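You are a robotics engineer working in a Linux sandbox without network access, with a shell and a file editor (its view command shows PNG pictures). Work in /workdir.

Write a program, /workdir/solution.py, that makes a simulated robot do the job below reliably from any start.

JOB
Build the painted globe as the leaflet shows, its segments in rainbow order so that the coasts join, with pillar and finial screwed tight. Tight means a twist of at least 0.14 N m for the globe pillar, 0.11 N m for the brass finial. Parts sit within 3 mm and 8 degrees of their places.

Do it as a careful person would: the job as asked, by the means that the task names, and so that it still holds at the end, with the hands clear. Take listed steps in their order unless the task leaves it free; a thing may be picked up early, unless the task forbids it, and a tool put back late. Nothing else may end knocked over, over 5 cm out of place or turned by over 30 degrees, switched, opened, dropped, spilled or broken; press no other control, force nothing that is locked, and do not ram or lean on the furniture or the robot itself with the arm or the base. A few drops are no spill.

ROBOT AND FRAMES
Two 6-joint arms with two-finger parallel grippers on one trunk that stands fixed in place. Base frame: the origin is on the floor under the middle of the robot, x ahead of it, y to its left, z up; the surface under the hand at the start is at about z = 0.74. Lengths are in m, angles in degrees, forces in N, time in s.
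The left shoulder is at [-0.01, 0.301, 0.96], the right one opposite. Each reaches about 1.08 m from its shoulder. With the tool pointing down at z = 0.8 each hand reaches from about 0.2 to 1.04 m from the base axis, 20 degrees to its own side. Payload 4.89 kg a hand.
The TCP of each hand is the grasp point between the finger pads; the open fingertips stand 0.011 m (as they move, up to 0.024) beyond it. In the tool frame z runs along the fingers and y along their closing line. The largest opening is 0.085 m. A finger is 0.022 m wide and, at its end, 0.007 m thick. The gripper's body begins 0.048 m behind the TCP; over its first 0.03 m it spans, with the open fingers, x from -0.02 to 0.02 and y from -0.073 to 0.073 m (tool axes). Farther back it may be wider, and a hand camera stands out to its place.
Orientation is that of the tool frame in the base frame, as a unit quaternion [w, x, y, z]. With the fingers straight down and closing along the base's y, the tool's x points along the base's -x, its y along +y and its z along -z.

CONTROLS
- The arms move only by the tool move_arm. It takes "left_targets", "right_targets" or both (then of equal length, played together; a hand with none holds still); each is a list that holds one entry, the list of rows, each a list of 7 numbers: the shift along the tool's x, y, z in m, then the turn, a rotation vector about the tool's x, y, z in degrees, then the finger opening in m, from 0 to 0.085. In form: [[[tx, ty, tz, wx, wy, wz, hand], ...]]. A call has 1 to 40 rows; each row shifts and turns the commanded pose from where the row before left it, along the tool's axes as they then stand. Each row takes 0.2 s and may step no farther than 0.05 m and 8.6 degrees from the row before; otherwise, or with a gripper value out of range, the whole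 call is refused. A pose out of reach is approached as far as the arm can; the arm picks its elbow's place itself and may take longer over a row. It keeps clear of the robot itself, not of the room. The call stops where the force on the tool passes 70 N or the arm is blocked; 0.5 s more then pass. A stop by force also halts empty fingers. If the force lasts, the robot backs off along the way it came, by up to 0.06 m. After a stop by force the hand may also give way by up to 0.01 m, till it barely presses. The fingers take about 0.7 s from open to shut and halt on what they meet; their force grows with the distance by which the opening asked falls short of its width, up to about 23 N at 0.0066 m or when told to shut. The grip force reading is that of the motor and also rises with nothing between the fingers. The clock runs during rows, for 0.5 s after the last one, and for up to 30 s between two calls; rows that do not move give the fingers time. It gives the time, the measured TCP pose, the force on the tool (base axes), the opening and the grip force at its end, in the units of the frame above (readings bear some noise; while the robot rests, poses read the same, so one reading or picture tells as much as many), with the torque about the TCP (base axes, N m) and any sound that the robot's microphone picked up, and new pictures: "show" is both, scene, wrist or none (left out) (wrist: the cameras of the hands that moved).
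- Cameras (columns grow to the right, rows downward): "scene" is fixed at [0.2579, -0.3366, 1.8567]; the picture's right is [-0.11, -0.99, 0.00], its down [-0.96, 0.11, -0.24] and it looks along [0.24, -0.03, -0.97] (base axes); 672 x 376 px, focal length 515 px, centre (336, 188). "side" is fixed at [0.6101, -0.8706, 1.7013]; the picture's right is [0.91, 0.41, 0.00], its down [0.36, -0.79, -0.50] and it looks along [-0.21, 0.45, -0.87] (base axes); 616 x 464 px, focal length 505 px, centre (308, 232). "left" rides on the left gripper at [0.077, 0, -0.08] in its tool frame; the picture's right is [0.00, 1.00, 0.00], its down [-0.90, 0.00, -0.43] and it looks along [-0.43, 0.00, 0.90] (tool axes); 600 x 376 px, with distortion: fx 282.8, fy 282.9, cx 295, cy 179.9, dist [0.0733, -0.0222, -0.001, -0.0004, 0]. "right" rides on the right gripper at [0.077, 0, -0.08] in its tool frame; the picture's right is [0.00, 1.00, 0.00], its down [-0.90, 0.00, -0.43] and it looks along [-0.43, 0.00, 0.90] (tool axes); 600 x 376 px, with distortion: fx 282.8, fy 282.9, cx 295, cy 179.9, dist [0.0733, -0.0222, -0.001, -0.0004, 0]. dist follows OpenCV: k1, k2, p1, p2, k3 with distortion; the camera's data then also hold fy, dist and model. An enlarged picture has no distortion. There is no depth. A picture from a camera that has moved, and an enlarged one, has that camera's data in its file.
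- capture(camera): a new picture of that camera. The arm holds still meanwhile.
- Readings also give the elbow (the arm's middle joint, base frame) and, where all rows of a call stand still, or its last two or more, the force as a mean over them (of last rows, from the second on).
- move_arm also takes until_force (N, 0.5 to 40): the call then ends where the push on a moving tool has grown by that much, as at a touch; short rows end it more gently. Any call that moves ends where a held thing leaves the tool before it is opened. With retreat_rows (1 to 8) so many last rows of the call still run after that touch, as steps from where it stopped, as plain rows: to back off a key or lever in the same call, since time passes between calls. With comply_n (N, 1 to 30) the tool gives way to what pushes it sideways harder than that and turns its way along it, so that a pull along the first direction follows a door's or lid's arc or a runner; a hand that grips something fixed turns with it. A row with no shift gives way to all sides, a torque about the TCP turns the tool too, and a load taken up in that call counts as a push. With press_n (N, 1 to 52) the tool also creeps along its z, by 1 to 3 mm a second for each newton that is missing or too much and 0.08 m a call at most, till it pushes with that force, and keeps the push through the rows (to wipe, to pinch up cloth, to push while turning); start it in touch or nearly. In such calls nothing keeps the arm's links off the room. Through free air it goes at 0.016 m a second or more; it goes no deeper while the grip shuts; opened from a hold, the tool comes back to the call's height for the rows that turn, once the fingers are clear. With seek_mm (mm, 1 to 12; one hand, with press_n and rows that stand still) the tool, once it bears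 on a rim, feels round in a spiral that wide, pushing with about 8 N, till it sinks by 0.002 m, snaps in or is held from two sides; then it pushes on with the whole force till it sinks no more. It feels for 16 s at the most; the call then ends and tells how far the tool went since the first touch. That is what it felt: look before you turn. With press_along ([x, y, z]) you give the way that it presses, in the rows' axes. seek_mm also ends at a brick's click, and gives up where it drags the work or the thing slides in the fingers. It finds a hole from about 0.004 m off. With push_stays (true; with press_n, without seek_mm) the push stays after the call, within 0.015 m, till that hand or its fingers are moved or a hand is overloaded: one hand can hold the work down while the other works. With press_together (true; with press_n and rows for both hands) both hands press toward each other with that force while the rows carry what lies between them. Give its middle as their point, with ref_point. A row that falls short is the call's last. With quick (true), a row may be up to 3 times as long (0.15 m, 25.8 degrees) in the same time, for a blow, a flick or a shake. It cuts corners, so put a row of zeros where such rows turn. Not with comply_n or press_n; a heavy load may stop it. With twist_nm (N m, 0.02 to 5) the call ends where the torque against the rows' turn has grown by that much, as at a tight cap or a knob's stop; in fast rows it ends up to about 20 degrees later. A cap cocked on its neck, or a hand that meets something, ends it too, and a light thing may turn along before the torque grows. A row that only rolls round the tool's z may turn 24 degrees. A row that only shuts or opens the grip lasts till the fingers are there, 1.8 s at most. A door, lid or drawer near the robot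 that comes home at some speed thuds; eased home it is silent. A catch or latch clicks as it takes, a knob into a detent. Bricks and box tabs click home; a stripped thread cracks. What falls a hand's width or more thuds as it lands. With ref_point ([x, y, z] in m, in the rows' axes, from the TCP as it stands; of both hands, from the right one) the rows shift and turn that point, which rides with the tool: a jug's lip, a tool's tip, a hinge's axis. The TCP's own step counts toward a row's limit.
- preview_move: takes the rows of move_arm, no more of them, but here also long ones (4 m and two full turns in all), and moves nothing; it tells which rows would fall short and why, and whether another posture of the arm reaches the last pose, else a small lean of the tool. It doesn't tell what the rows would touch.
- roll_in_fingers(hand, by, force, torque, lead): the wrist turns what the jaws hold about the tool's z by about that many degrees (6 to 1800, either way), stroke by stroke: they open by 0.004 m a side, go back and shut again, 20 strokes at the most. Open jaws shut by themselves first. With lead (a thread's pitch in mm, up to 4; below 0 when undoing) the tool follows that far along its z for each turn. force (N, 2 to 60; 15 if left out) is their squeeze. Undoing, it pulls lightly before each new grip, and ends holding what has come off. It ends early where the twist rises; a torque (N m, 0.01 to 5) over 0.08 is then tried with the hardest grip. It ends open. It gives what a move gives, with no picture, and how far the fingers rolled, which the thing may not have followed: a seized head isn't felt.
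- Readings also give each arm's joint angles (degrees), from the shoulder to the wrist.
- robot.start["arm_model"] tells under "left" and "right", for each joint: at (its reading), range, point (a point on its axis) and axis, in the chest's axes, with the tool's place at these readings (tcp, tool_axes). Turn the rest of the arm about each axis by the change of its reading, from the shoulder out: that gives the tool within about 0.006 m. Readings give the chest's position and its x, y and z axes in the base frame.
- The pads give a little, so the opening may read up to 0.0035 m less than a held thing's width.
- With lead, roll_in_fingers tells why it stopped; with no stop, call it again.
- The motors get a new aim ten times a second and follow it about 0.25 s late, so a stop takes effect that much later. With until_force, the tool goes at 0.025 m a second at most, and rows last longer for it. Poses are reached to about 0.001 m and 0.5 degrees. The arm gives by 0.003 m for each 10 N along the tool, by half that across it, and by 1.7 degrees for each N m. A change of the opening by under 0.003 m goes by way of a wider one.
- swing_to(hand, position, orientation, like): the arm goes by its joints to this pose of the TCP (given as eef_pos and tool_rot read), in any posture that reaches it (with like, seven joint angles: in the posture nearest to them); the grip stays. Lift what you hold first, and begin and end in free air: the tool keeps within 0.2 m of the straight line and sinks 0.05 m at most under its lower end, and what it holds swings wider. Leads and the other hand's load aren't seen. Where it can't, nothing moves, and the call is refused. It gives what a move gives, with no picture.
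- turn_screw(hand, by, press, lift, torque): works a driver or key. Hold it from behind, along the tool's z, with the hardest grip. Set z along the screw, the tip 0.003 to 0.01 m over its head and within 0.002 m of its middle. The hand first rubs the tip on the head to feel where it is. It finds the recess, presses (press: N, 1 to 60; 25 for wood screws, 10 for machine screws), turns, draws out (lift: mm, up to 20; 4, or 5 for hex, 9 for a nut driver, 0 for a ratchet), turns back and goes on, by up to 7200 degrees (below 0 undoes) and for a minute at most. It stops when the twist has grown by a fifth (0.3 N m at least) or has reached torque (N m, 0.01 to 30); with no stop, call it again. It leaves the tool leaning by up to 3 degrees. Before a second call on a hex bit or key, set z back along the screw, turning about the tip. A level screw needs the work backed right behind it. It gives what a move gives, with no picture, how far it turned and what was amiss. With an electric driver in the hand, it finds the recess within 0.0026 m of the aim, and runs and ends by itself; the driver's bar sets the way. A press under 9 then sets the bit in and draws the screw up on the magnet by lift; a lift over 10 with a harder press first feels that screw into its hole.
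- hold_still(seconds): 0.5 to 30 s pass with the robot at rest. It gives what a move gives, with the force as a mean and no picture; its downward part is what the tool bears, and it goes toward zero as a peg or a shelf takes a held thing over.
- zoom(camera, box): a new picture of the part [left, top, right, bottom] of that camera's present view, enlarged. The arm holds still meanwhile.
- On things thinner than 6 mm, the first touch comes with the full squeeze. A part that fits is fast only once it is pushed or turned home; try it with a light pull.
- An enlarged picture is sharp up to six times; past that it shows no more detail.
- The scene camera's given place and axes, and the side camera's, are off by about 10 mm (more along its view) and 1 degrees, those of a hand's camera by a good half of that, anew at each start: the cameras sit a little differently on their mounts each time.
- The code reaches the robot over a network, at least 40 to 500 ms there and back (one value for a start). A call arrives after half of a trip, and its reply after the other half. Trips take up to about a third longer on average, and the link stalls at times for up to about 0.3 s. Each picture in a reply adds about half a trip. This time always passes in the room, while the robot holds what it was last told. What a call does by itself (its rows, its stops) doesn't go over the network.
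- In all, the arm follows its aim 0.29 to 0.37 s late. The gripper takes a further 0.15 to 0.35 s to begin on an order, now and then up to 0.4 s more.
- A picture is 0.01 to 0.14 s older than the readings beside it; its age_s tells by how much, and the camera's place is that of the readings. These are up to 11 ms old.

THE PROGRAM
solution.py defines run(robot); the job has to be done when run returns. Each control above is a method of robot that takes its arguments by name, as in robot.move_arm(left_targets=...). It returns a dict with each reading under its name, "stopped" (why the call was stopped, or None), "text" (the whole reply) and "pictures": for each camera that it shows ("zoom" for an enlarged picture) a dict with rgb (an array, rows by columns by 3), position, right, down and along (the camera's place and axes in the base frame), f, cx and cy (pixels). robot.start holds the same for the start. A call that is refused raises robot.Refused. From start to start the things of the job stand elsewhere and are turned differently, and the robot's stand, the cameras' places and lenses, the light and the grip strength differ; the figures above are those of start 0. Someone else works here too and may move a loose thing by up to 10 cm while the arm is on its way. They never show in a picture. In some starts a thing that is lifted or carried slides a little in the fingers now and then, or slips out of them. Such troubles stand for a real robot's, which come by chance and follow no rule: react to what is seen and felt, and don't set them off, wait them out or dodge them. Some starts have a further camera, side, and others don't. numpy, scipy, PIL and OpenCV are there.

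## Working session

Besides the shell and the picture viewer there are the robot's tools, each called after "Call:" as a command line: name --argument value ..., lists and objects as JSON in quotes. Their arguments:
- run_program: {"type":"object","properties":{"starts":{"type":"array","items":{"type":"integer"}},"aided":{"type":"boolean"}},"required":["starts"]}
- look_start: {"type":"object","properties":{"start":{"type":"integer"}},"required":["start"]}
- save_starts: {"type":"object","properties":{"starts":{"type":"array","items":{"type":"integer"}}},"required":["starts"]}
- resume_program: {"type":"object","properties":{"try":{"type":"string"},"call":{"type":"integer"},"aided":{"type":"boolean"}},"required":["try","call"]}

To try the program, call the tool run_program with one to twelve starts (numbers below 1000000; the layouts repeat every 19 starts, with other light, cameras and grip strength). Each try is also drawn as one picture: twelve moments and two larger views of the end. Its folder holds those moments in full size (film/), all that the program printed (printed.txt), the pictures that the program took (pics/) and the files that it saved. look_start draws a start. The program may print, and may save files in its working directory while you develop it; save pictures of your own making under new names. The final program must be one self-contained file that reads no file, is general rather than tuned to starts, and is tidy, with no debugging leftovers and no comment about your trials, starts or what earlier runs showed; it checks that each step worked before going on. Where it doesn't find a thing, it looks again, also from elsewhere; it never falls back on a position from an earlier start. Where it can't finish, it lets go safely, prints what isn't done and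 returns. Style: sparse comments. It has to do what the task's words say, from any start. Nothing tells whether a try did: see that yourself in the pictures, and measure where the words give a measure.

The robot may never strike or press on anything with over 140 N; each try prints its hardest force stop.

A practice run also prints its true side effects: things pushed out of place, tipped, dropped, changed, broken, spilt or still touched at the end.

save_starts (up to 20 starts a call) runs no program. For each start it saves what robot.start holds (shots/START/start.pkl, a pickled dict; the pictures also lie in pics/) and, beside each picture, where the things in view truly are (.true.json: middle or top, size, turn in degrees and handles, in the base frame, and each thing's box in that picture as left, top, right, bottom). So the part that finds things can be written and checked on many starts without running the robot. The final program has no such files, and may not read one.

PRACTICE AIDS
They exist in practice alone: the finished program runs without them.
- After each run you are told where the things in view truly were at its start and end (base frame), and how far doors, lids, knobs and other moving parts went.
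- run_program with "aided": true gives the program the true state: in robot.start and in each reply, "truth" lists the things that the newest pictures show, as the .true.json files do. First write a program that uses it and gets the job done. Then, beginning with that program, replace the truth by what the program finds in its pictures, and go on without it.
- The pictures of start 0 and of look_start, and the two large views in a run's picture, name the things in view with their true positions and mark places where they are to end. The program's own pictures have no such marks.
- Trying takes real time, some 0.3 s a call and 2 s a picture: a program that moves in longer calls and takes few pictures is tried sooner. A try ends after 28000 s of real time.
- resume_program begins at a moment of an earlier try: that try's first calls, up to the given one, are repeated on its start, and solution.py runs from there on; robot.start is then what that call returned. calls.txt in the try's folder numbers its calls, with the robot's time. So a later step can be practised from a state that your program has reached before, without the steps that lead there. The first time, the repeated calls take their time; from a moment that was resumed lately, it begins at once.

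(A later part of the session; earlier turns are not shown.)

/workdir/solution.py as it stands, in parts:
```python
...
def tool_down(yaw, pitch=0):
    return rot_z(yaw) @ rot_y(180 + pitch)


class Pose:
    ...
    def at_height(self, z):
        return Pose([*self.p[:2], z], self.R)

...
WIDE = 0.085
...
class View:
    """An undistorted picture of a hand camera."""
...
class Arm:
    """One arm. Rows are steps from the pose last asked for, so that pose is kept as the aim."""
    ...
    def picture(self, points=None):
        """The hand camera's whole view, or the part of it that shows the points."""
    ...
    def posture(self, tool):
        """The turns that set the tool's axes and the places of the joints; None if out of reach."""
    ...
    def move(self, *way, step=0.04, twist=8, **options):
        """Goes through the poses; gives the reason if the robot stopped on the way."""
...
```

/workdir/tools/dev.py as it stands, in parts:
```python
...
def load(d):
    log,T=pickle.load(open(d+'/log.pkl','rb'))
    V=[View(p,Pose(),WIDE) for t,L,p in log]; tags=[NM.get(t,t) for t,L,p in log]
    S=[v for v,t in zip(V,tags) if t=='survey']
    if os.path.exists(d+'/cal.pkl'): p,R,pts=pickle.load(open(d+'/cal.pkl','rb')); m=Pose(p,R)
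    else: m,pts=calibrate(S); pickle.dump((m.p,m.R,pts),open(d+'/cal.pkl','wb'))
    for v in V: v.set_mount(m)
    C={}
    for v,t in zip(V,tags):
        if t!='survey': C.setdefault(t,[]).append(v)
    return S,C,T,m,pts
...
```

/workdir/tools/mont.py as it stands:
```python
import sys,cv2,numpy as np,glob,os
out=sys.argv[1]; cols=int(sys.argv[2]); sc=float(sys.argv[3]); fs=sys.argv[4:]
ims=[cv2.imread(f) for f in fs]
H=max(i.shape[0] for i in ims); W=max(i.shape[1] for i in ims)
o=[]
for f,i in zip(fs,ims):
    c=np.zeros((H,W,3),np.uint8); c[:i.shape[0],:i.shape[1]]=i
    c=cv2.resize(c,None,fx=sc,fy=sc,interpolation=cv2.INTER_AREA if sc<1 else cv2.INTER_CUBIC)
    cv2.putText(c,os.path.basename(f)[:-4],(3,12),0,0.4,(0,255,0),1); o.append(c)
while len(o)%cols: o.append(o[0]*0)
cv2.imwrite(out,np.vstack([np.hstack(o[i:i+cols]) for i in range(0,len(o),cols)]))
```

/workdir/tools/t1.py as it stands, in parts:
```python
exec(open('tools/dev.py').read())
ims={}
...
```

Call:
run_program --starts '[39,41,42,43,45,46,47,48,50,54,55,57]' --aided true

```text
start 39: the program ran to its end; ended at 107 s after 60 calls; force stops 0; side effects: none; picture: runs/013_start39/film.png
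truly, at the start (base frame, m): weighted globe foot middle [0.499, -0.237, 0.757], turned 3.0 degrees; south cap middle [0.353, -0.183, 0.793], turned -170.0 degrees; red globe segment middle [0.626, -0.142, 0.79], turned -20.0 degrees; orange globe segment middle [0.629, -0.278, 0.79], turned 163.0 degrees; yellow globe segment middle [0.481, -0.604, 0.79], turned -26.0 degrees; green globe segment middle [0.494, 0.081, 0.79], turned 120.0 degrees; teal globe segment middle [0.505, -0.491, 0.799], turned -119.0 degrees; blue globe segment middle [0.508, -0.112, 0.79], turned 131.0 degrees; purple globe segment middle [0.684, 0.056, 0.77], turned 156.0 degrees; pink globe segment middle [0.617, -0.619, 0.79], turned -166.0 degrees; north cap middle [0.397, -0.37, 0.761], turned -90.0 degrees; globe pillar middle [0.518, -0.393, 0.84], turned 158.0 degrees; brass finial middle [0.586, -0.375, 0.754], turned 147.0 degrees; drying board middle [0.475, -0.029, 0.749], turned -91.0 degrees; drying board middle [0.497, -0.492, 0.749], turned -89.0 degrees; black spacer middle [0.427, 0.18, 0.744], turned 180.0 degrees
truly, at the end (base frame, m): weighted globe foot middle [0.499, -0.237, 0.757], turned 3.0 degrees; south cap middle [0.353, -0.183, 0.793], turned -170.0 degrees; red globe segment middle [0.626, -0.142, 0.79], turned -20.0 degrees; orange globe segment middle [0.629, -0.278, 0.79], turned 163.0 degrees; yellow globe segment middle [0.481, -0.604, 0.79], turned -26.0 degrees; green globe segment middle [0.494, 0.081, 0.79], turned 120.0 degrees; teal globe segment middle [0.505, -0.491, 0.799], turned -119.0 degrees; blue globe segment middle [0.508, -0.112, 0.79], turned 131.0 degrees; purple globe segment middle [0.684, 0.056, 0.77], turned 156.0 degrees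; pink globe segment middle [0.617, -0.619, 0.79], turned -166.0 degrees; north cap middle [0.397, -0.37, 0.761], turned -90.0 degrees; globe pillar middle [0.518, -0.393, 0.84], turned 158.0 degrees; brass finial middle [0.586, -0.375, 0.754], turned 147.0 degrees; drying board middle [0.497, -0.492, 0.749], turned -89.0 degrees; red hill wheel middle [0.497, 0.48, 0.748], turned -146.0 degrees; large thumb nut middle [0.397, 0.35, 0.747], turned 180.0 degrees

start 41: the program ran to its end; ended at 109 s after 60 calls; force stops 0; side effects: none; picture: runs/013_start41/film.png
truly, at the start (base frame, m): weighted globe foot middle [0.589, -0.358, 0.757], turned 93.0 degrees; south cap middle [0.555, -0.198, 0.793], turned -97.0 degrees; red globe segment middle [0.434, -0.247, 0.79], turned 24.0 degrees; orange globe segment middle [0.648, -0.526, 0.799], turned 144.0 degrees; yellow globe segment middle [0.456, -0.657, 0.771], turned -73.0 degrees; green globe segment middle [0.444, -0.153, 0.79], turned -78.0 degrees; teal globe segment middle [0.537, -0.666, 0.79], turned 155.0 degrees; blue globe segment middle [0.411, 0.071, 0.79], turned 90.0 degrees; purple globe segment middle [0.686, -0.075, 0.799], turned 85.0 degrees; pink globe segment middle [0.54, -0.53, 0.799], turned -93.0 degrees; north cap middle [0.422, -0.421, 0.761], turned -90.0 degrees; globe pillar middle [0.559, 0.074, 0.84], turned 172.0 degrees; brass finial middle [0.724, -0.275, 0.754], turned -124.0 degrees; drying board middle [0.559, -0.547, 0.749], turned -89.0 degrees; drying board middle [0.547, -0.05, 0.749], turned -90.0 degrees; black spacer middle [0.477, 0.13, 0.744], turned -180.0 degrees
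truly, at the end (base frame, m): weighted globe foot middle [0.589, -0.358, 0.757], turned 93.0 degrees; south cap middle [0.555, -0.198, 0.793], turned -97.0 degrees; red globe segment middle [0.434, -0.247, 0.79], turned 24.0 degrees; orange globe segment middle [0.648, -0.526, 0.799], turned 144.0 degrees; yellow globe segment middle [0.456, -0.657, 0.771], turned -73.0 degrees; green globe segment middle [0.444, -0.153, 0.79], turned -78.0 degrees; teal globe segment middle [0.537, -0.666, 0.79], turned 155.0 degrees; blue globe segment middle [0.411, 0.071, 0.79], turned 90.0 degrees; purple globe segment middle [0.686, -0.075, 0.799], turned 85.0 degrees; pink globe segment middle [0.54, -0.53, 0.799], turned -93.0 degrees; north cap middle [0.422, -0.421, 0.761], turned -90.0 degrees; globe pillar middle [0.559, 0.074, 0.84], turned 172.0 degrees; brass finial middle [0.724, -0.275, 0.754], turned -124.0 degrees; drying board middle [0.559, -0.547, 0.749], turned -89.0 degrees; red hill wheel middle [0.547, 0.43, 0.748], turned -146.0 degrees
stopped in row 7 (right hand): the arm was blocked (forearm on something outside); the commanded pose is now the measured one
off 0.1164138000084117 [ 0.33803956 -0.657       1.082655  ]

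start 42: the program ran to its end; ended at 116 s after 60 calls; force stops 0; side effects: none; picture: runs/013_start42/film.png
truly, at the start (base frame, m): weighted globe foot middle [0.497, -0.25, 0.757], turned -90.0 degrees; south cap middle [0.383, -0.114, 0.793], turned 94.0 degrees; red globe segment middle [0.503, 0.112, 0.771], turned 158.0 degrees; orange globe segment middle [0.579, -0.469, 0.799], turned -88.0 degrees; yellow globe segment middle [0.304, -0.588, 0.79], turned -59.0 degrees; green globe segment middle [0.608, -0.325, 0.79], turned 101.0 degrees; teal globe segment middle [0.638, -0.596, 0.79], turned -107.0 degrees; blue globe segment middle [0.388, 0.102, 0.79], turned 174.0 degrees; purple globe segment middle [0.726, 0.041, 0.79], turned -150.0 degrees; pink globe segment middle [0.486, -0.593, 0.79], turned -58.0 degrees; north cap middle [0.397, -0.37, 0.761], turned -90.0 degrees; globe pillar middle [0.391, -0.219, 0.84], turned -152.0 degrees; brass finial middle [0.399, -0.589, 0.754], turned -85.0 degrees; drying board middle [0.497, 0.0, 0.749], turned -90.0 degrees; drying board middle [0.492, -0.489, 0.749], turned -91.0 degrees; green tree wheel middle [0.512, 0.2, 0.748], turned -163.0 degrees
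truly, at the end (base frame, m): weighted globe foot middle [0.497, -0.25, 0.757], turned -90.0 degrees; south cap middle [0.383, -0.114, 0.793], turned 94.0 degrees; red globe segment middle [0.503, 0.112, 0.771], turned 158.0 degrees; orange globe segment middle [0.579, -0.469, 0.799], turned -88.0 degrees; yellow globe segment middle [0.304, -0.588, 0.79], turned -59.0 degrees; green globe segment middle [0.608, -0.325, 0.79], turned 101.0 degrees; teal globe segment middle [0.638, -0.596, 0.79], turned -107.0 degrees; blue globe segment middle [0.388, 0.102, 0.79], turned 174.0 degrees; purple globe segment middle [0.726, 0.041, 0.79], turned -150.0 degrees; pink globe segment middle [0.486, -0.593, 0.79], turned -58.0 degrees; north cap middle [0.397, -0.37, 0.761], turned -90.0 degrees; globe pillar middle [0.391, -0.219, 0.84], turned -152.0 degrees; brass finial middle [0.399, -0.589, 0.754], turned -85.0 degrees; drying board middle [0.497, 0.0, 0.749], turned -90.0 degrees; large thumb nut middle [0.397, 0.35, 0.747], turned 180.0 degrees
stopped in row 5 (right hand): the arm was blocked (forearm on something outside); the commanded pose is now the measured one
off 0.13660165658630152 [ 0.27122461 -0.589       1.082655  ]
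stopped in row 12 (right hand): the arm was blocked (forearm on something outside); the commanded pose is now the measured one
off 0.02073208795659482 [ 0.27774127 -0.114       1.082655  ]
stopped in row 3 (right hand): the arm was blocked (forearm on something outside); the commanded pose is now the measured one
off 0.13675868327309845 [ 0.36472201 -0.21765961  1.082655  ]

start 43: the program ran to its end; ended at 129 s after 72 calls; force stops 0; side effects: none; picture: runs/013_start43/film.png
truly, at the start (base frame, m): weighted globe foot middle [0.497, -0.35, 0.757], turned -90.0 degrees; south cap middle [0.37, -0.231, 0.793], turned -89.0 degrees; red globe segment middle [0.409, 0.014, 0.77], turned -19.0 degrees; orange globe segment middle [0.637, -0.422, 0.79], turned 97.0 degrees; yellow globe segment middle [0.369, -0.671, 0.79], turned -37.0 degrees; green globe segment middle [0.546, -0.204, 0.79], turned 42.0 degrees; teal globe segment middle [0.603, -0.532, 0.771], turned 61.0 degrees; blue globe segment middle [0.438, -0.119, 0.799], turned -169.0 degrees; purple globe segment middle [0.636, 0.039, 0.77], turned -179.0 degrees; pink globe segment middle [0.468, -0.613, 0.799], turned 86.0 degrees; north cap middle [0.407, -0.477, 0.761], turned -94.0 degrees; globe pillar middle [0.383, -0.33, 0.84], turned -125.0 degrees; brass finial middle [0.656, -0.272, 0.754], turned -38.0 degrees; drying board middle [0.476, -0.093, 0.749], turned -87.0 degrees; green tree wheel middle [0.512, 0.1, 0.748], turned -163.0 degrees; black spacer middle [0.442, 0.116, 0.744], turned 170.0 degrees
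truly, at the end (base frame, m): weighted globe foot middle [0.497, -0.35, 0.757], turned -90.0 degrees; south cap middle [0.37, -0.231, 0.793], turned -89.0 degrees; red globe segment middle [0.409, 0.014, 0.77], turned -19.0 degrees; orange globe segment middle [0.637, -0.422, 0.79], turned 97.0 degrees; yellow globe segment middle [0.369, -0.671, 0.79], turned -37.0 degrees; green globe segment middle [0.546, -0.204, 0.79], turned 42.0 degrees; teal globe segment middle [0.603, -0.532, 0.771], turned 61.0 degrees; blue globe segment middle [0.438, -0.119, 0.799], turned -169.0 degrees; purple globe segment middle [0.636, 0.039, 0.77], turned -179.0 degrees; pink globe segment middle [0.468, -0.613, 0.799], turned 86.0 degrees; north cap middle [0.407, -0.477, 0.761], turned -94.0 degrees; globe pillar middle [0.383, -0.33, 0.84], turned -125.0 degrees; brass finial middle [0.656, -0.272, 0.754], turned -38.0 degrees; drying board middle [0.508, -0.619, 0.749], turned -94.0 degrees; red hill wheel middle [0.497, 0.38, 0.748], turned -146.0 degrees

start 45: the program ran to its end; ended at 117 s after 60 calls; force stops 0; side effects: none; picture: runs/013_start45/film.png
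truly, at the start (base frame, m): weighted globe foot middle [0.559, -0.247, 0.757], turned 144.0 degrees; south cap middle [0.399, -0.134, 0.793], turned -85.0 degrees; red globe segment middle [0.51, 0.094, 0.79], turned 142.0 degrees; orange globe segment middle [0.673, -0.419, 0.79], turned -38.0 degrees; yellow globe segment middle [0.343, -0.533, 0.799], turned -169.0 degrees; green globe segment middle [0.519, -0.022, 0.799], turned -91.0 degrees; teal globe segment middle [0.76, -0.441, 0.79], turned -87.0 degrees; blue globe segment middle [0.348, 0.068, 0.79], turned -46.0 degrees; purple globe segment middle [0.554, -0.133, 0.755], turned 33.0 degrees; pink globe segment middle [0.4, -0.626, 0.79], turned -116.0 degrees; north cap middle [0.396, -0.359, 0.761], turned -89.0 degrees; globe pillar middle [0.603, 0.103, 0.84], turned 18.0 degrees; brass finial middle [0.39, -0.225, 0.754], turned 22.0 degrees; drying board middle [0.497, -0.5, 0.749], turned -90.0 degrees; drying board middle [0.478, -0.018, 0.749], turned -91.0 degrees; leaflet middle [0.806, -0.143, 0.873], turned -95.0 degrees
truly, at the end (base frame, m): weighted globe foot middle [0.559, -0.247, 0.757], turned 144.0 degrees; south cap middle [0.399, -0.134, 0.793], turned -85.0 degrees; red globe segment middle [0.51, 0.094, 0.79], turned 142.0 degrees; orange globe segment middle [0.673, -0.419, 0.79], turned -38.0 degrees; yellow globe segment middle [0.343, -0.533, 0.799], turned -169.0 degrees; green globe segment middle [0.519, -0.022, 0.799], turned -91.0 degrees; teal globe segment middle [0.76, -0.441, 0.79], turned -87.0 degrees; blue globe segment middle [0.348, 0.068, 0.79], turned -46.0 degrees; purple globe segment middle [0.554, -0.133, 0.755], turned 33.0 degrees; pink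 globe segment middle [0.4, -0.626, 0.79], turned -116.0 degrees; north cap middle [0.396, -0.359, 0.761], turned -89.0 degrees; globe pillar middle [0.603, 0.103, 0.84], turned 18.0 degrees; brass finial middle [0.39, -0.225, 0.754], turned 22.0 degrees; drying board middle [0.497, -0.5, 0.749], turned -90.0 degrees; red hill wheel middle [0.497, 0.48, 0.748], turned -146.0 degrees; large thumb nut middle [0.397, 0.35, 0.747], turned 180.0 degrees
stopped in row 9 (right hand): the arm was blocked (forearm on something outside); the commanded pose is now the measured one
off 0.08362233452125485 [ 0.29374127 -0.134       1.082655  ]

start 46: the program ran to its end; ended at 126 s after 66 calls; force stops 0; side effects: none; picture: runs/013_start46/film.png
truly, at the start (base frame, m): weighted globe foot middle [0.497, -0.35, 0.757], turned -90.0 degrees; south cap middle [0.397, -0.23, 0.793], turned -90.0 degrees; red globe segment middle [0.493, -0.014, 0.79], turned -144.0 degrees; orange globe segment middle [0.588, -0.486, 0.77], turned -67.0 degrees; yellow globe segment middle [0.657, -0.392, 0.77], turned -142.0 degrees; green globe segment middle [0.362, -0.353, 0.79], turned -56.0 degrees; teal globe segment middle [0.494, -0.683, 0.79], turned 134.0 degrees; blue globe segment middle [0.464, -0.126, 0.799], turned 111.0 degrees; purple globe segment middle [0.707, -0.079, 0.79], turned -63.0 degrees; pink globe segment middle [0.385, -0.714, 0.79], turned 83.0 degrees; north cap middle [0.394, -0.489, 0.761], turned -89.0 degrees; globe pillar middle [0.604, -0.279, 0.84], turned -77.0 degrees; brass finial middle [0.53, -0.219, 0.754], turned 42.0 degrees; drying board middle [0.497, -0.1, 0.749], turned -90.0 degrees; drying board middle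 [0.497, -0.6, 0.749], turned -90.0 degrees; black spacer middle [0.427, 0.08, 0.744], turned -180.0 degrees
truly, at the end (base frame, m): weighted globe foot middle [0.497, -0.35, 0.757], turned -90.0 degrees; south cap middle [0.397, -0.23, 0.793], turned -90.0 degrees; red globe segment middle [0.493, -0.014, 0.79], turned -144.0 degrees; orange globe segment middle [0.588, -0.486, 0.77], turned -67.0 degrees; yellow globe segment middle [0.657, -0.392, 0.77], turned -142.0 degrees; green globe segment middle [0.362, -0.353, 0.79], turned -56.0 degrees; teal globe segment middle [0.494, -0.683, 0.79], turned 134.0 degrees; blue globe segment middle [0.464, -0.126, 0.799], turned 111.0 degrees; purple globe segment middle [0.707, -0.079, 0.79], turned -63.0 degrees; pink globe segment middle [0.385, -0.714, 0.79], turned 83.0 degrees; north cap middle [0.394, -0.489, 0.761], turned -89.0 degrees; globe pillar middle [0.604, -0.279, 0.84], turned -77.0 degrees; brass finial middle [0.53, -0.219, 0.754], turned 42.0 degrees; drying board middle [0.497, -0.1, 0.749], turned -90.0 degrees; leaflet middle [0.811, -0.36, 0.873], turned -91.0 degrees; red hill wheel middle [0.497, 0.38, 0.748], turned -146.0 degrees

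start 47: the program ran to its end; ended at 106 s after 66 calls; force stops 0; side effects: none; picture: runs/013_start47/film.png
truly, at the start (base frame, m): weighted globe foot middle [0.578, -0.286, 0.757], turned -112.0 degrees; south cap middle [0.396, -0.213, 0.793], turned -8.0 degrees; red globe segment middle [0.572, 0.114, 0.755], turned 159.0 degrees; orange globe segment middle [0.633, -0.462, 0.799], turned 61.0 degrees; yellow globe segment middle [0.556, -0.604, 0.79], turned 86.0 degrees; green globe segment middle [0.354, 0.121, 0.79], turned 166.0 degrees; teal globe segment middle [0.373, -0.648, 0.79], turned 100.0 degrees; blue globe segment middle [0.411, -0.101, 0.79], turned 173.0 degrees; purple globe segment middle [0.53, -0.096, 0.77], turned -23.0 degrees; pink globe segment middle [0.466, -0.606, 0.79], turned 73.0 degrees; north cap middle [0.411, -0.35, 0.761], turned -87.0 degrees; globe pillar middle [0.63, -0.117, 0.84], turned 160.0 degrees; brass finial middle [0.498, -0.12, 0.754], turned 72.0 degrees; drying board middle [0.511, -0.49, 0.749], turned -92.0 degrees; drying board middle [0.497, 0.0, 0.749], turned -90.0 degrees; green tree wheel middle [0.512, 0.2, 0.748], turned -163.0 degrees
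truly, at the end (base frame, m): weighted globe foot middle [0.578, -0.286, 0.757], turned -112.0 degrees; south cap middle [0.396, -0.213, 0.793], turned -8.0 degrees; red globe segment middle [0.572, 0.114, 0.755], turned 159.0 degrees; orange globe segment middle [0.633, -0.462, 0.799], turned 61.0 degrees; yellow globe segment middle [0.556, -0.604, 0.79], turned 86.0 degrees; green globe segment middle [0.354, 0.121, 0.79], turned 166.0 degrees; teal globe segment middle [0.373, -0.648, 0.79], turned 100.0 degrees; blue globe segment middle [0.411, -0.101, 0.79], turned 173.0 degrees; purple globe segment middle [0.53, -0.096, 0.77], turned -23.0 degrees; pink globe segment middle [0.466, -0.606, 0.79], turned 73.0 degrees; north cap middle [0.411, -0.35, 0.761], turned -87.0 degrees; globe pillar middle [0.63, -0.117, 0.84], turned 160.0 degrees; brass finial middle [0.498, -0.12, 0.754], turned 72.0 degrees; red hill wheel middle [0.497, 0.48, 0.748], turned -146.0 degrees; large thumb nut middle [0.397, 0.35, 0.747], turned 180.0 degrees; drying board middle [0.511, -0.49, 0.749], turned -92.0 degrees
stopped in row 11 (right hand): the arm was blocked (forearm on something outside); the commanded pose is now the measured one
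off 0.060252489722075815 [ 0.29074127 -0.213       1.082655  ]
stopped in row 2 (right hand): the arm was blocked; the commanded pose is now the measured one
off 0.1554384461089508 [ 0.37772201 -0.10934039  1.082655  ]

start 48: the program ran to its end; ended at 138 s after 72 calls; force stops 0; side effects: none; picture: runs/013_start48/film.png
truly, at the start (base frame, m): weighted globe foot middle [0.497, -0.25, 0.757], turned -90.0 degrees; south cap middle [0.398, -0.111, 0.793], turned -91.0 degrees; red globe segment middle [0.486, 0.031, 0.799], turned -79.0 degrees; orange globe segment middle [0.509, -0.463, 0.799], turned -20.0 degrees; yellow globe segment middle [0.343, -0.519, 0.799], turned -82.0 degrees; green globe segment middle [0.598, -0.09, 0.779], turned 159.0 degrees; teal globe segment middle [0.438, -0.632, 0.79], turned 143.0 degrees; blue globe segment middle [0.337, 0.15, 0.77], turned -152.0 degrees; purple globe segment middle [0.651, 0.087, 0.755], turned -9.0 degrees; pink globe segment middle [0.625, -0.253, 0.79], turned -51.0 degrees; north cap middle [0.373, -0.367, 0.761], turned -92.0 degrees; globe pillar middle [0.575, -0.134, 0.84], turned 132.0 degrees; brass finial middle [0.654, -0.414, 0.754], turned 33.0 degrees; drying board middle [0.497, -0.5, 0.749], turned -90.0 degrees; drying board middle [0.506, 0.015, 0.749], turned -97.0 degrees; green tree wheel middle [0.512, 0.2, 0.748], turned -163.0 degrees
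truly, at the end (base frame, m): weighted globe foot middle [0.497, -0.25, 0.757], turned -90.0 degrees; south cap middle [0.398, -0.111, 0.793], turned -91.0 degrees; red globe segment middle [0.486, 0.031, 0.799], turned -79.0 degrees; orange globe segment middle [0.509, -0.463, 0.799], turned -20.0 degrees; yellow globe segment middle [0.343, -0.519, 0.799], turned -82.0 degrees; green globe segment middle [0.598, -0.09, 0.779], turned 159.0 degrees; teal globe segment middle [0.438, -0.632, 0.79], turned 143.0 degrees; blue globe segment middle [0.337, 0.15, 0.77], turned -152.0 degrees; purple globe segment middle [0.651, 0.087, 0.755], turned -9.0 degrees; pink globe segment middle [0.625, -0.253, 0.79], turned -51.0 degrees; north cap middle [0.373, -0.367, 0.761], turned -92.0 degrees; globe pillar middle [0.575, -0.134, 0.84], turned 132.0 degrees; brass finial middle [0.654, -0.414, 0.754], turned 33.0 degrees; drying board middle [0.497, -0.5, 0.749], turned -90.0 degrees; leaflet middle [0.796, -0.271, 0.873], turned -90.0 degrees; red hill wheel middle [0.497, 0.48, 0.748], turned -146.0 degrees
stopped in row 15 (right hand): the arm was blocked (forearm on something outside); the commanded pose is now the measured one
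off 0.012821489323292664 [ 0.32532355 -0.61924814  1.082655  ]
stopped in row 15 (right hand): the arm was blocked; the commanded pose is now the measured one
off 0.010764682830438056 [ 0.37095666 -0.25        1.082655  ]

start 50: the program ran to its end; ended at 111 s after 60 calls; force stops 0; side effects: none; picture: runs/013_start50/film.png
truly, at the start (base frame, m): weighted globe foot middle [0.547, -0.35, 0.757], turned -90.0 degrees; south cap middle [0.447, -0.23, 0.793], turned -90.0 degrees; red globe segment middle [0.436, -0.118, 0.799], turned -10.0 degrees; orange globe segment middle [0.459, -0.673, 0.79], turned 147.0 degrees; yellow globe segment middle [0.425, -0.366, 0.79], turned 84.0 degrees; green globe segment middle [0.557, 0.008, 0.755], turned 7.0 degrees; teal globe segment middle [0.658, -0.403, 0.79], turned 4.0 degrees; blue globe segment middle [0.501, 0.001, 0.79], turned 60.0 degrees; purple globe segment middle [0.665, -0.222, 0.79], turned -173.0 degrees; pink globe segment middle [0.717, -0.689, 0.79], turned -21.0 degrees; north cap middle [0.456, -0.481, 0.761], turned -92.0 degrees; globe pillar middle [0.547, -0.195, 0.84], turned -18.0 degrees; brass finial middle [0.711, -0.307, 0.754], turned 41.0 degrees; drying board middle [0.547, -0.6, 0.749], turned -90.0 degrees; green tree wheel middle [0.562, 0.1, 0.748], turned -163.0 degrees; drying board middle [0.547, -0.1, 0.749], turned -90.0 degrees
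truly, at the end (base frame, m): weighted globe foot middle [0.547, -0.35, 0.757], turned -90.0 degrees; south cap middle [0.447, -0.23, 0.793], turned -90.0 degrees; red globe segment middle [0.436, -0.118, 0.799], turned -10.0 degrees; orange globe segment middle [0.459, -0.673, 0.79], turned 147.0 degrees; yellow globe segment middle [0.425, -0.366, 0.79], turned 84.0 degrees; green globe segment middle [0.557, 0.008, 0.755], turned 7.0 degrees; teal globe segment middle [0.658, -0.403, 0.79], turned 4.0 degrees; blue globe segment middle [0.501, 0.001, 0.79], turned 60.0 degrees; purple globe segment middle [0.665, -0.222, 0.79], turned -173.0 degrees; pink globe segment middle [0.717, -0.689, 0.79], turned -21.0 degrees; north cap middle [0.456, -0.481, 0.761], turned -92.0 degrees; globe pillar middle [0.547, -0.195, 0.84], turned -18.0 degrees; brass finial middle [0.711, -0.307, 0.754], turned 41.0 degrees; drying board middle [0.547, -0.1, 0.749], turned -90.0 degrees; leaflet middle [0.882, -0.316, 0.873], turned -82.0 degrees; red hill wheel middle [0.547, 0.38, 0.748], turned -146.0 degrees

start 54: the program ran to its end; ended at 108 s after 66 calls; force stops 0; side effects: none; picture: runs/013_start54/film.png
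truly, at the start (base frame, m): weighted globe foot middle [0.588, -0.432, 0.757], turned -178.0 degrees; south cap middle [0.438, -0.165, 0.793], turned -89.0 degrees; red globe segment middle [0.536, 0.058, 0.79], turned 173.0 degrees; orange globe segment middle [0.763, -0.612, 0.79], turned -157.0 degrees; yellow globe segment middle [0.431, -0.643, 0.771], turned -111.0 degrees; green globe segment middle [0.552, -0.136, 0.776], turned -116.0 degrees; teal globe segment middle [0.513, -0.674, 0.79], turned -10.0 degrees; blue globe segment middle [0.47, -0.056, 0.799], turned 72.0 degrees; purple globe segment middle [0.604, -0.242, 0.79], turned -76.0 degrees; pink globe segment middle [0.502, -0.312, 0.79], turned -146.0 degrees; north cap middle [0.441, -0.424, 0.761], turned -88.0 degrees; globe pillar middle [0.701, -0.321, 0.84], turned -61.0 degrees; brass finial middle [0.538, -0.168, 0.754], turned 38.0 degrees; drying board middle [0.547, -0.55, 0.749], turned -90.0 degrees; drying board middle [0.547, -0.05, 0.749], turned -90.0 degrees; black spacer middle [0.477, 0.13, 0.744], turned 180.0 degrees
truly, at the end (base frame, m): weighted globe foot middle [0.588, -0.432, 0.757], turned -178.0 degrees; south cap middle [0.438, -0.165, 0.793], turned -89.0 degrees; red globe segment middle [0.536, 0.058, 0.79], turned 173.0 degrees; orange globe segment middle [0.763, -0.612, 0.79], turned -157.0 degrees; yellow globe segment middle [0.431, -0.643, 0.771], turned -111.0 degrees; green globe segment middle [0.552, -0.136, 0.776], turned -116.0 degrees; teal globe segment middle [0.513, -0.674, 0.79], turned -10.0 degrees; blue globe segment middle [0.47, -0.056, 0.799], turned 72.0 degrees; purple globe segment middle [0.604, -0.242, 0.79], turned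 -76.0 degrees; pink globe segment middle [0.502, -0.312, 0.79], turned -146.0 degrees; north cap middle [0.441, -0.424, 0.761], turned -88.0 degrees; globe pillar middle [0.701, -0.321, 0.84], turned -61.0 degrees; brass finial middle [0.538, -0.168, 0.754], turned 38.0 degrees; drying board middle [0.547, -0.05, 0.749], turned -90.0 degrees; black spacer middle [0.477, 0.13, 0.744], turned 180.0 degrees; green tree wheel middle [0.562, 0.15, 0.748], turned -163.0 degrees
stopped in row 4 (right hand): the arm was blocked (forearm on something outside); the commanded pose is now the measured one
off 0.13812197534232212 [ 0.31303956 -0.643       1.082655  ]
stopped in row 3 (right hand): the arm was blocked; the commanded pose is now the measured one
off 0.21690542328939286 [ 0.41051639 -0.52683165  1.082655  ]

start 55: the program ran to its end; ended at 99 s after 60 calls; force stops 0; side effects: none; picture: runs/013_start55/film.png
truly, at the start (base frame, m): weighted globe foot middle [0.497, -0.4, 0.757], turned -90.0 degrees; south cap middle [0.408, -0.263, 0.793], turned -2.0 degrees; red globe segment middle [0.44, -0.058, 0.79], turned -92.0 degrees; orange globe segment middle [0.636, -0.563, 0.77], turned 144.0 degrees; yellow globe segment middle [0.434, -0.763, 0.79], turned 1.0 degrees; green globe segment middle [0.577, -0.163, 0.799], turned 47.0 degrees; teal globe segment middle [0.597, -0.78, 0.79], turned 77.0 degrees; blue globe segment middle [0.379, -0.366, 0.79], turned -8.0 degrees; purple globe segment middle [0.731, -0.131, 0.79], turned -54.0 degrees; pink globe segment middle [0.424, -0.66, 0.799], turned 115.0 degrees; north cap middle [0.406, -0.53, 0.761], turned -90.0 degrees; globe pillar middle [0.609, -0.33, 0.84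], turned 66.0 degrees; brass finial middle [0.531, -0.254, 0.754], turned 73.0 degrees; drying board middle [0.483, -0.648, 0.749], turned -90.0 degrees; green tree wheel middle [0.512, 0.05, 0.748], turned -163.0 degrees; drying board middle [0.497, -0.15, 0.749], turned -90.0 degrees
truly, at the end (base frame, m): weighted globe foot middle [0.497, -0.4, 0.757], turned -90.0 degrees; south cap middle [0.408, -0.263, 0.793], turned -2.0 degrees; red globe segment middle [0.44, -0.058, 0.79], turned -92.0 degrees; orange globe segment middle [0.636, -0.563, 0.77], turned 144.0 degrees; yellow globe segment middle [0.434, -0.763, 0.79], turned 1.0 degrees; green globe segment middle [0.577, -0.163, 0.799], turned 47.0 degrees; teal globe segment middle [0.597, -0.78, 0.79], turned 77.0 degrees; blue globe segment middle [0.379, -0.366, 0.79], turned -8.0 degrees; purple globe segment middle [0.731, -0.131, 0.79], turned -54.0 degrees; pink globe segment middle [0.424, -0.66, 0.799], turned 115.0 degrees; north cap middle [0.406, -0.53, 0.761], turned -90.0 degrees; globe pillar middle [0.609, -0.33, 0.84], turned 66.0 degrees; brass finial middle [0.531, -0.254, 0.754], turned 73.0 degrees; leaflet middle [0.773, -0.411, 0.873], turned -89.0 degrees; drying board middle [0.497, -0.15, 0.749], turned -90.0 degrees; drying board middle [0.483, -0.648, 0.749], turned -90.0 degrees

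start 57: the program ran to its end; ended at 124 s after 66 calls; force stops 0; side effects: none; picture: runs/013_start57/film.png
truly, at the start (base frame, m): weighted globe foot middle [0.543, -0.27, 0.757], turned 86.0 degrees; south cap middle [0.389, -0.166, 0.793], turned 9.0 degrees; red globe segment middle [0.802, -0.016, 0.77], turned 96.0 degrees; orange globe segment middle [0.685, -0.66, 0.79], turned 39.0 degrees; yellow globe segment middle [0.375, -0.305, 0.79], turned 90.0 degrees; green globe segment middle [0.66, 0.062, 0.755], turned -146.0 degrees; teal globe segment middle [0.43, -0.652, 0.79], turned 77.0 degrees; blue globe segment middle [0.419, -0.059, 0.799], turned 177.0 degrees; purple globe segment middle [0.335, 0.033, 0.79], turned -58.0 degrees; pink globe segment middle [0.536, -0.666, 0.79], turned -74.0 degrees; north cap middle [0.403, -0.436, 0.761], turned -87.0 degrees; globe pillar middle [0.473, 0.039, 0.84], turned -34.0 degrees; brass finial middle [0.573, -0.143, 0.754], turned -143.0 degrees; drying board middle [0.497, -0.55, 0.749], turned -90.0 degrees; drying board middle [0.497, -0.05, 0.749], turned -90.0 degrees; green tree wheel middle [0.512, 0.15, 0.748], turned -163.0 degrees
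truly, at the end (base frame, m): weighted globe foot middle [0.543, -0.27, 0.757], turned 86.0 degrees; south cap middle [0.389, -0.166, 0.793], turned 9.0 degrees; red globe segment middle [0.802, -0.016, 0.77], turned 96.0 degrees; orange globe segment middle [0.685, -0.66, 0.79], turned 39.0 degrees; yellow globe segment middle [0.375, -0.305, 0.79], turned 90.0 degrees; green globe segment middle [0.66, 0.062, 0.755], turned -146.0 degrees; teal globe segment middle [0.43, -0.652, 0.79], turned 77.0 degrees; blue globe segment middle [0.419, -0.059, 0.799], turned 177.0 degrees; purple globe segment middle [0.335, 0.033, 0.79], turned -58.0 degrees; pink globe segment middle [0.536, -0.666, 0.79], turned -74.0 degrees; north cap middle [0.403, -0.436, 0.761], turned -87.0 degrees; globe pillar middle [0.473, 0.039, 0.84], turned -34.0 degrees; brass finial middle [0.573, -0.143, 0.754], turned -143.0 degrees; black spacer middle [0.427, 0.13, 0.744], turned -180.0 degrees; green tree wheel middle [0.512, 0.15, 0.748], turned -163.0 degrees; roller handle middle [0.467, 0.242, 0.791], turned -152.0 degrees
stopped in row 13 (right hand): the arm was blocked (forearm on something outside); the commanded pose is now the measured one
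off 0.021777021703657043 [ 0.28374127 -0.166       1.082655  ]
```

```bash
cd /workdir && ls runs/013_start42/film; grep -n "" runs/013_start42/calls.txt | tail -14 | cut -c1-200; python tools/mont.py v/a.png 2 1 $(ls runs/013_start42/film/*.png | tail -3) runs/013_start42/pics/000_side.png
```

```text
00_0s.png
01_12s.png
02_19s.png
03_33s.png
04_41s.png
05_53s.png
06_61s.png
07_77s.png
08_83s.png
09_98s.png
10_104s.png
11_116s.png
47:47 91.8 s move_arm
48:48 92.1 s zoom
49:49 95.4 s move_arm
50:50 95.7 s zoom
51:51 97.6 s move_arm
52:52 97.9 s zoom
53:53 104.4 s move_arm
54:54 104.7 s zoom
55:55 109.3 s move_arm
56:56 109.6 s zoom
57:57 112.9 s move_arm
58:58 113.3 s zoom
59:59 115.6 s move_arm
60:60 116.0 s zoom
```

View /workdir/v/a.png

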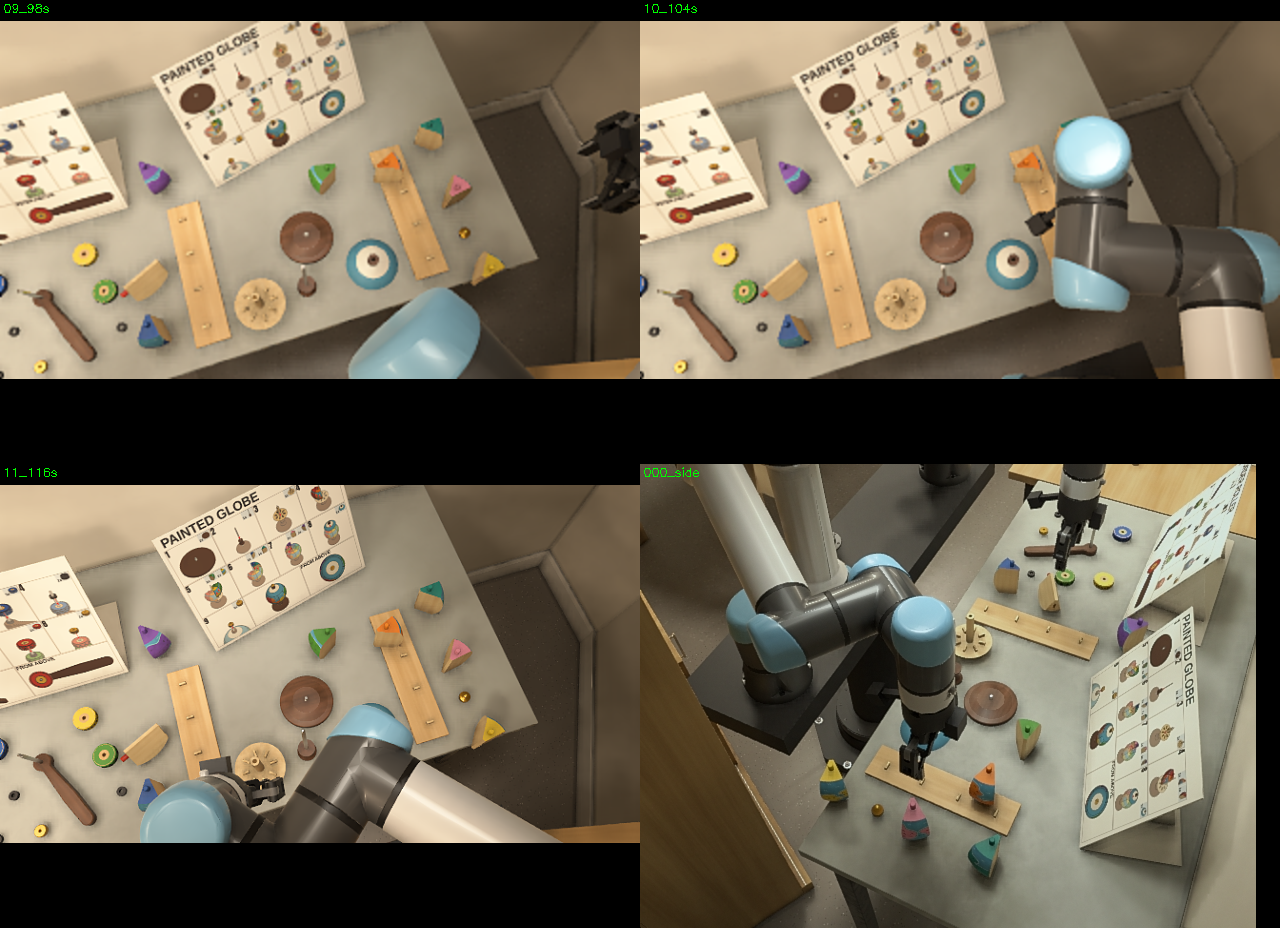

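```bash
cd /workdir && cat > tools/t2.py <<'EOF'
exec(open('tools/dev.py').read())
a=Arm.__new__(Arm); a.base=np.array([.06,-.42,.96])
E=[]
for d in sorted(glob.glob('runs/01[023]_*')):
    log,T=pickle.load(open(d+'/log.pkl','rb'))
    offs=[(float(l.split()[1]),np.array(l[l.index('[')+1:l.index(']')].split(),float)) for l in open(d+'/printed.txt') if l.startswith('off') and float(l.split()[1])>.008]
    for t,L,p in log:
        v=View(p,Pose(),WIDE); q=a.posture(v.tool)
        if not q: continue
        hit=any(abs(np.linalg.norm(v.tool.p-g)-e)<0.0007 for e,g in offs)
        if hit or (q[1][0][0]<-0.07 and t!='survey') or (d.endswith('57') and q[1][0][0]<-0.02): print(d[-2:],t[:8],'HIT' if hit else '   ',(v.tool.p*1000).round(),'elbow',(q[1][0]*1000).round(),'bend',(q[1][1]*1000).round(),q[0].round())
EOF
python tools/t2.py
cat > src/x2.py <<'EOF'
def run(robot):
    l=Arm(robot,'left'); a=Arm(robot,'right')
    l.move(l.aim.at_height(1.2))
    for p,yaw,pitch in [([0.45,0.0,1.35],-115,-50),([0.3,0.05,1.35],-130,-55)]:
        print(l.move(Pose(l.aim.p,tool_down(yaw,0)),Pose(p,tool_down(yaw,pitch))))
        l.picture()
EOF
cat src/[a-w]_*.py src/x2.py > solution.py
```

```text
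19 yellow g     [ 311. -218. 1055.] elbow [-100. -490. 1348.] bend [ 256. -335. 1294.] [ 24.   1. -12.  96.]
19 yellow g     [ 329. -310. 1027.] elbow [-173. -387. 1314.] bend [ 213. -441. 1270.] [ -8.   1.   3. -16.]
19 yellow g     [ 320. -402. 1045.] elbow [-135. -227. 1285.] bend [ 144. -503. 1294.] [ -45.   11.   15. -124.]
24 south ca     [ 354. -323. 1064.] elbow [-163. -334. 1311.] bend [ 203. -475. 1303.] [ -21.    3.   15. -102.]
24 south ca     [ 358. -231. 1040.] elbow [ -96. -448. 1354.] bend [ 284. -380. 1282.] [10.  0.  0. -0.]
24 globe pi     [ 358. -266. 1064.] elbow [-100. -463. 1351.] bend [ 275. -363. 1296.] [ 15.  -1. -15.  85.]
24 globe pi     [ 386. -328. 1039.] elbow [-113. -397. 1347.] bend [ 270. -448. 1281.] [ -8.   0.   0. -17.]
24 globe pi     [ 373. -396. 1064.] elbow [-121. -302. 1326.] bend [ 207. -516. 1308.] [ -33.    6.   14. -114.]
26 south ca     [ 386. -228. 1065.] elbow [-114. -418. 1348.] bend [ 274. -422. 1294.] [ -1.  -2.  15. -80.]
26 brass fi     [ 369. -230. 1040.] elbow [ -84. -446. 1359.] bend [ 295. -378. 1282.] [10.  0. -0.  0.]
26 brass fi     [ 369. -341. 1062.] elbow [-147. -331. 1320.] bend [ 213. -486. 1302.] [ -23.    3.   15. -104.]
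29 teal glo     [ 399. -543. 1053.] elbow [ -90. -309. 1342.] bend [ 219. -538. 1267.] [-37. -12.  -7.  33.]
38 weighted     [ 418. -267. 1082.] elbow [-119. -431. 1345.] bend [ 268. -407. 1291.] [  4. -15.  -1.   3.]
39 globe pi     [ 441. -395. 1082.] elbow [-124. -352. 1337.] bend [ 241. -487. 1291.] [-20. -14.   5. -20.]
39 brass fi     [ 460. -376. 1082.] elbow [-105. -373. 1349.] bend [ 268. -479. 1291.] [-16. -14.   4. -15.]
41 yellow g HIT [ 415. -745. 1082.] elbow [  57. -415. 1385.] bend [ 227. -764. 1332.] [ -64.    8.   10. -126.]
41 green gl     [ 339. -153. 1081.] elbow [ -87. -499. 1351.] bend [ 254. -316. 1292.] [ 28. -13.  -7.  27.]
41 green gl     [ 424. -259. 1084.] elbow [ -89. -405. 1358.] bend [ 299. -444. 1316.] [ -6.  -1.  15. -86.]
41 weighted     [ 463. -357. 1082.] elbow [-102. -384. 1351.] bend [ 276. -468. 1291.] [-12. -15.   3. -12.]
42 survey HIT [ 499. -212. 1111.] elbow [  33. -424. 1384.] bend [ 419. -363. 1352.] [  9.  -0.   1. -51.]
42 brass fi HIT [ 360. -692. 1081.] elbow [  30. -345. 1377.] bend [ 176. -706. 1334.] [ -68.   10.   10. -135.]
42 brass fi     [ 375. -462. 1083.] elbow [-140. -338. 1326.] bend [ 222. -486. 1302.] [-22.  -8. -13.  56.]
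42 south ca HIT [ 291.  -98. 1081.] elbow [ -43. -510. 1362.] bend [ 249. -256. 1302.] [ 41.  -9. -10.  52.]
42 south ca HIT [ 299.  -97. 1089.] elbow [ -42. -504. 1364.] bend [ 258. -257. 1311.] [39. -8. -9. 46.]
43 blue glo     [ 420. -220. 1084.] elbow [ -78. -422. 1362.] bend [ 311. -417. 1312.] [  1.  -3.  15. -79.]
43 globe pi     [ 371. -407. 1081.] elbow [-118. -294. 1325.] bend [ 202. -520. 1326.] [ -35.    7.   13. -116.]
43 globe pi     [ 378. -330. 1060.] elbow [-126. -394. 1341.] bend [ 261. -448. 1302.] [-8. -0. -0. -8.]
43 globe pi     [ 368. -254. 1083.] elbow [ -74. -460. 1361.] bend [ 300. -348. 1320.] [ 17.   2. -15.  97.]
43 weighted     [ 370. -350. 1082.] elbow [-200. -346. 1288.] bend [ 177. -453. 1291.] [-16. -14.   4. -15.]
45 south ca     [ 381. -236. 1084.] elbow [-125. -412. 1342.] bend [ 265. -428. 1314.] [ -2.  -2.  15. -82.]
45 south ca HIT [ 347. -198. 1083.] elbow [-126. -459. 1340.] bend [ 257. -379. 1312.] [ 12.  -6.   6. -38.]
45 north ca     [ 371. -359. 1061.] elbow [-138. -371. 1333.] bend [ 242. -465. 1303.] [-14.   0.   0. -14.]
45 north ca     [ 373. -480. 1083.] elbow [ -73. -280. 1339.] bend [ 197. -564. 1333.] [ -46.    9.   12. -127.]
46 orange g     [ 471. -487. 1083.] elbow [ -72. -334. 1355.] bend [ 252. -546. 1295.] [-33. -13.   8. -32.]
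46 green gl     [ 344. -459. 1082.] elbow [ -95. -248. 1316.] bend [ 168. -539. 1332.] [ -48.   10.   12. -129.]
46 green gl     [ 345. -352. 1060.] elbow [-165. -364. 1316.] bend [ 215. -459. 1302.] [-14.  -0.   0. -14.]
46 green gl     [ 343. -249. 1083.] elbow [ -92. -470. 1354.] bend [ 279. -347. 1320.] [ 18.   2. -15.  98.]
46 north ca     [ 372. -367. 1083.] elbow [-138. -406. 1336.] bend [ 252. -433. 1310.] [ -4.  -4. -14.  75.]
46 north ca     [ 370. -488. 1060.] elbow [-101. -297. 1333.] bend [ 209. -534. 1302.] [-37.  -0.  -0. -37.]
47 weighted     [ 452. -286. 1083.] elbow [ -95. -420. 1356.] bend [ 292. -421. 1290.] [ -0. -15.   0.   0.]
47 south ca     [ 379. -319. 1083.] elbow [-140. -353. 1329.] bend [ 232. -477. 1321.] [-19.   2.  15. -99.]
47 south ca     [ 330. -260. 1084.] elbow [-184. -430. 1308.] bend [ 208. -414. 1312.] [  2.  -7.   4. -33.]
47 south ca     [ 332. -259. 1085.] elbow [-181. -432. 1310.] bend [ 210. -413. 1312.] [  3.  -7.   3. -31.]
48 yellow g     [ 327. -418. 1083.] elbow [-192. -345. 1294.] bend [ 184. -457. 1305.] [-16.  -7. -14.  63.]
48 yellow g     [ 328. -519. 1060.] elbow [-100. -241. 1311.] bend [ 161. -533. 1301.] [-48.  -0.   0. -48.]
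48 yellow g HIT [ 335. -610. 1083.] elbow [  -4. -283. 1357.] bend [ 161. -638. 1338.] [ -65.   12.    8. -146.]
48 weighted HIT [ 379. -243. 1081.] elbow [-138. -453. 1335.] bend [ 247. -389. 1292.] [ 10. -14.  -3.  13.]
54 survey HIT [ 445. -620. 1115.] elbow [  -6. -347. 1373.] bend [ 257. -636. 1350.] [-48.  -3.   4. -47.]
54 yellow g HIT [ 402. -748. 1082.] elbow [  59. -419. 1385.] bend [ 222. -772. 1335.] [ -65.   11.   10. -138.]
54 yellow g HIT [ 415. -744. 1078.] elbow [  62. -423. 1385.] bend [ 236. -770. 1331.] [ -63.   10.    9. -131.]
54 pink glo HIT [ 394. -311. 1082.] elbow [-167. -398. 1318.] bend [ 222. -435. 1289.] [ -5. -15.   2.  -5.]
54 north ca     [ 416. -424. 1062.] elbow [ -88. -358. 1354.] bend [ 270. -509. 1303.] [-23.  -0.   0. -23.]
55 north ca     [ 381. -528. 1059.] elbow [ -73. -302. 1346.] bend [ 218. -561. 1301.] [-42.   0.  -0. -42.]
55 north ca     [ 383. -407. 1083.] elbow [-136. -381. 1335.] bend [ 248. -457. 1306.] [-11.  -6. -14.  68.]
55 brass fi     [ 403. -256. 1082.] elbow [-128. -440. 1341.] bend [ 258. -399. 1290.] [  6. -15.  -2.   6.]
57 survey     [ 441. -359. 1117.] elbow [ -88. -389. 1357.] bend [ 296. -469. 1350.] [-12.  -5.   1. -12.]
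57 survey     [ 454. -516. 1107.] elbow [ -30. -360. 1371.] bend [ 296. -577. 1350.] [-34.   1.   1.  47.]
57 south ca HIT [ 298. -150. 1081.] elbow [ -93. -518. 1344.] bend [ 235. -307. 1300.] [ 33. -10.  -9.  44.]
57 south ca     [ 370. -269. 1084.] elbow [-149. -387. 1329.] bend [ 238. -448. 1317.] [ -9.  -1.  15. -89.]
```

Call:
run_program --starts '[42]' --aided true

```text
start 42: the program ran to its end; ended at 13 s after 7 calls; force stops 0; side effects: none; picture: runs/014_start42/film.png
truly, at the start (base frame, m): weighted globe foot middle [0.497, -0.25, 0.757], turned -90.0 degrees; south cap middle [0.383, -0.114, 0.793], turned 94.0 degrees; red globe segment middle [0.503, 0.112, 0.771], turned 158.0 degrees; orange globe segment middle [0.579, -0.469, 0.799], turned -88.0 degrees; yellow globe segment middle [0.304, -0.588, 0.79], turned -59.0 degrees; green globe segment middle [0.608, -0.325, 0.79], turned 101.0 degrees; teal globe segment middle [0.638, -0.596, 0.79], turned -107.0 degrees; blue globe segment middle [0.388, 0.102, 0.79], turned 174.0 degrees; purple globe segment middle [0.726, 0.041, 0.79], turned -150.0 degrees; pink globe segment middle [0.486, -0.593, 0.79], turned -58.0 degrees; north cap middle [0.397, -0.37, 0.761], turned -90.0 degrees; globe pillar middle [0.391, -0.219, 0.84], turned -152.0 degrees; brass finial middle [0.399, -0.589, 0.754], turned -85.0 degrees; drying board middle [0.497, 0.0, 0.749], turned -90.0 degrees; drying board middle [0.492, -0.489, 0.749], turned -91.0 degrees; green tree wheel middle [0.512, 0.2, 0.748], turned -163.0 degrees
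truly, at the end (base frame, m): weighted globe foot middle [0.497, -0.25, 0.757], turned -90.0 degrees; south cap middle [0.383, -0.114, 0.793], turned 94.0 degrees; red globe segment middle [0.503, 0.112, 0.771], turned 158.0 degrees; orange globe segment middle [0.579, -0.469, 0.799], turned -88.0 degrees; yellow globe segment middle [0.304, -0.588, 0.79], turned -59.0 degrees; green globe segment middle [0.608, -0.325, 0.79], turned 101.0 degrees; teal globe segment middle [0.638, -0.596, 0.79], turned -107.0 degrees; blue globe segment middle [0.388, 0.102, 0.79], turned 174.0 degrees; purple globe segment middle [0.726, 0.041, 0.79], turned -150.0 degrees; pink globe segment middle [0.486, -0.593, 0.79], turned -58.0 degrees; north cap middle [0.397, -0.37, 0.761], turned -90.0 degrees; globe pillar middle [0.391, -0.219, 0.84], turned -152.0 degrees; brass finial middle [0.399, -0.589, 0.754], turned -85.0 degrees; drying board middle [0.492, -0.489, 0.749], turned -91.0 degrees
None
None
```

```bash
cd /workdir && python tools/mont.py v/a.png 2 1.1 $(ls runs/014_start42/pics/*zoom.png | tail -2)
```

```text
(no output)
```

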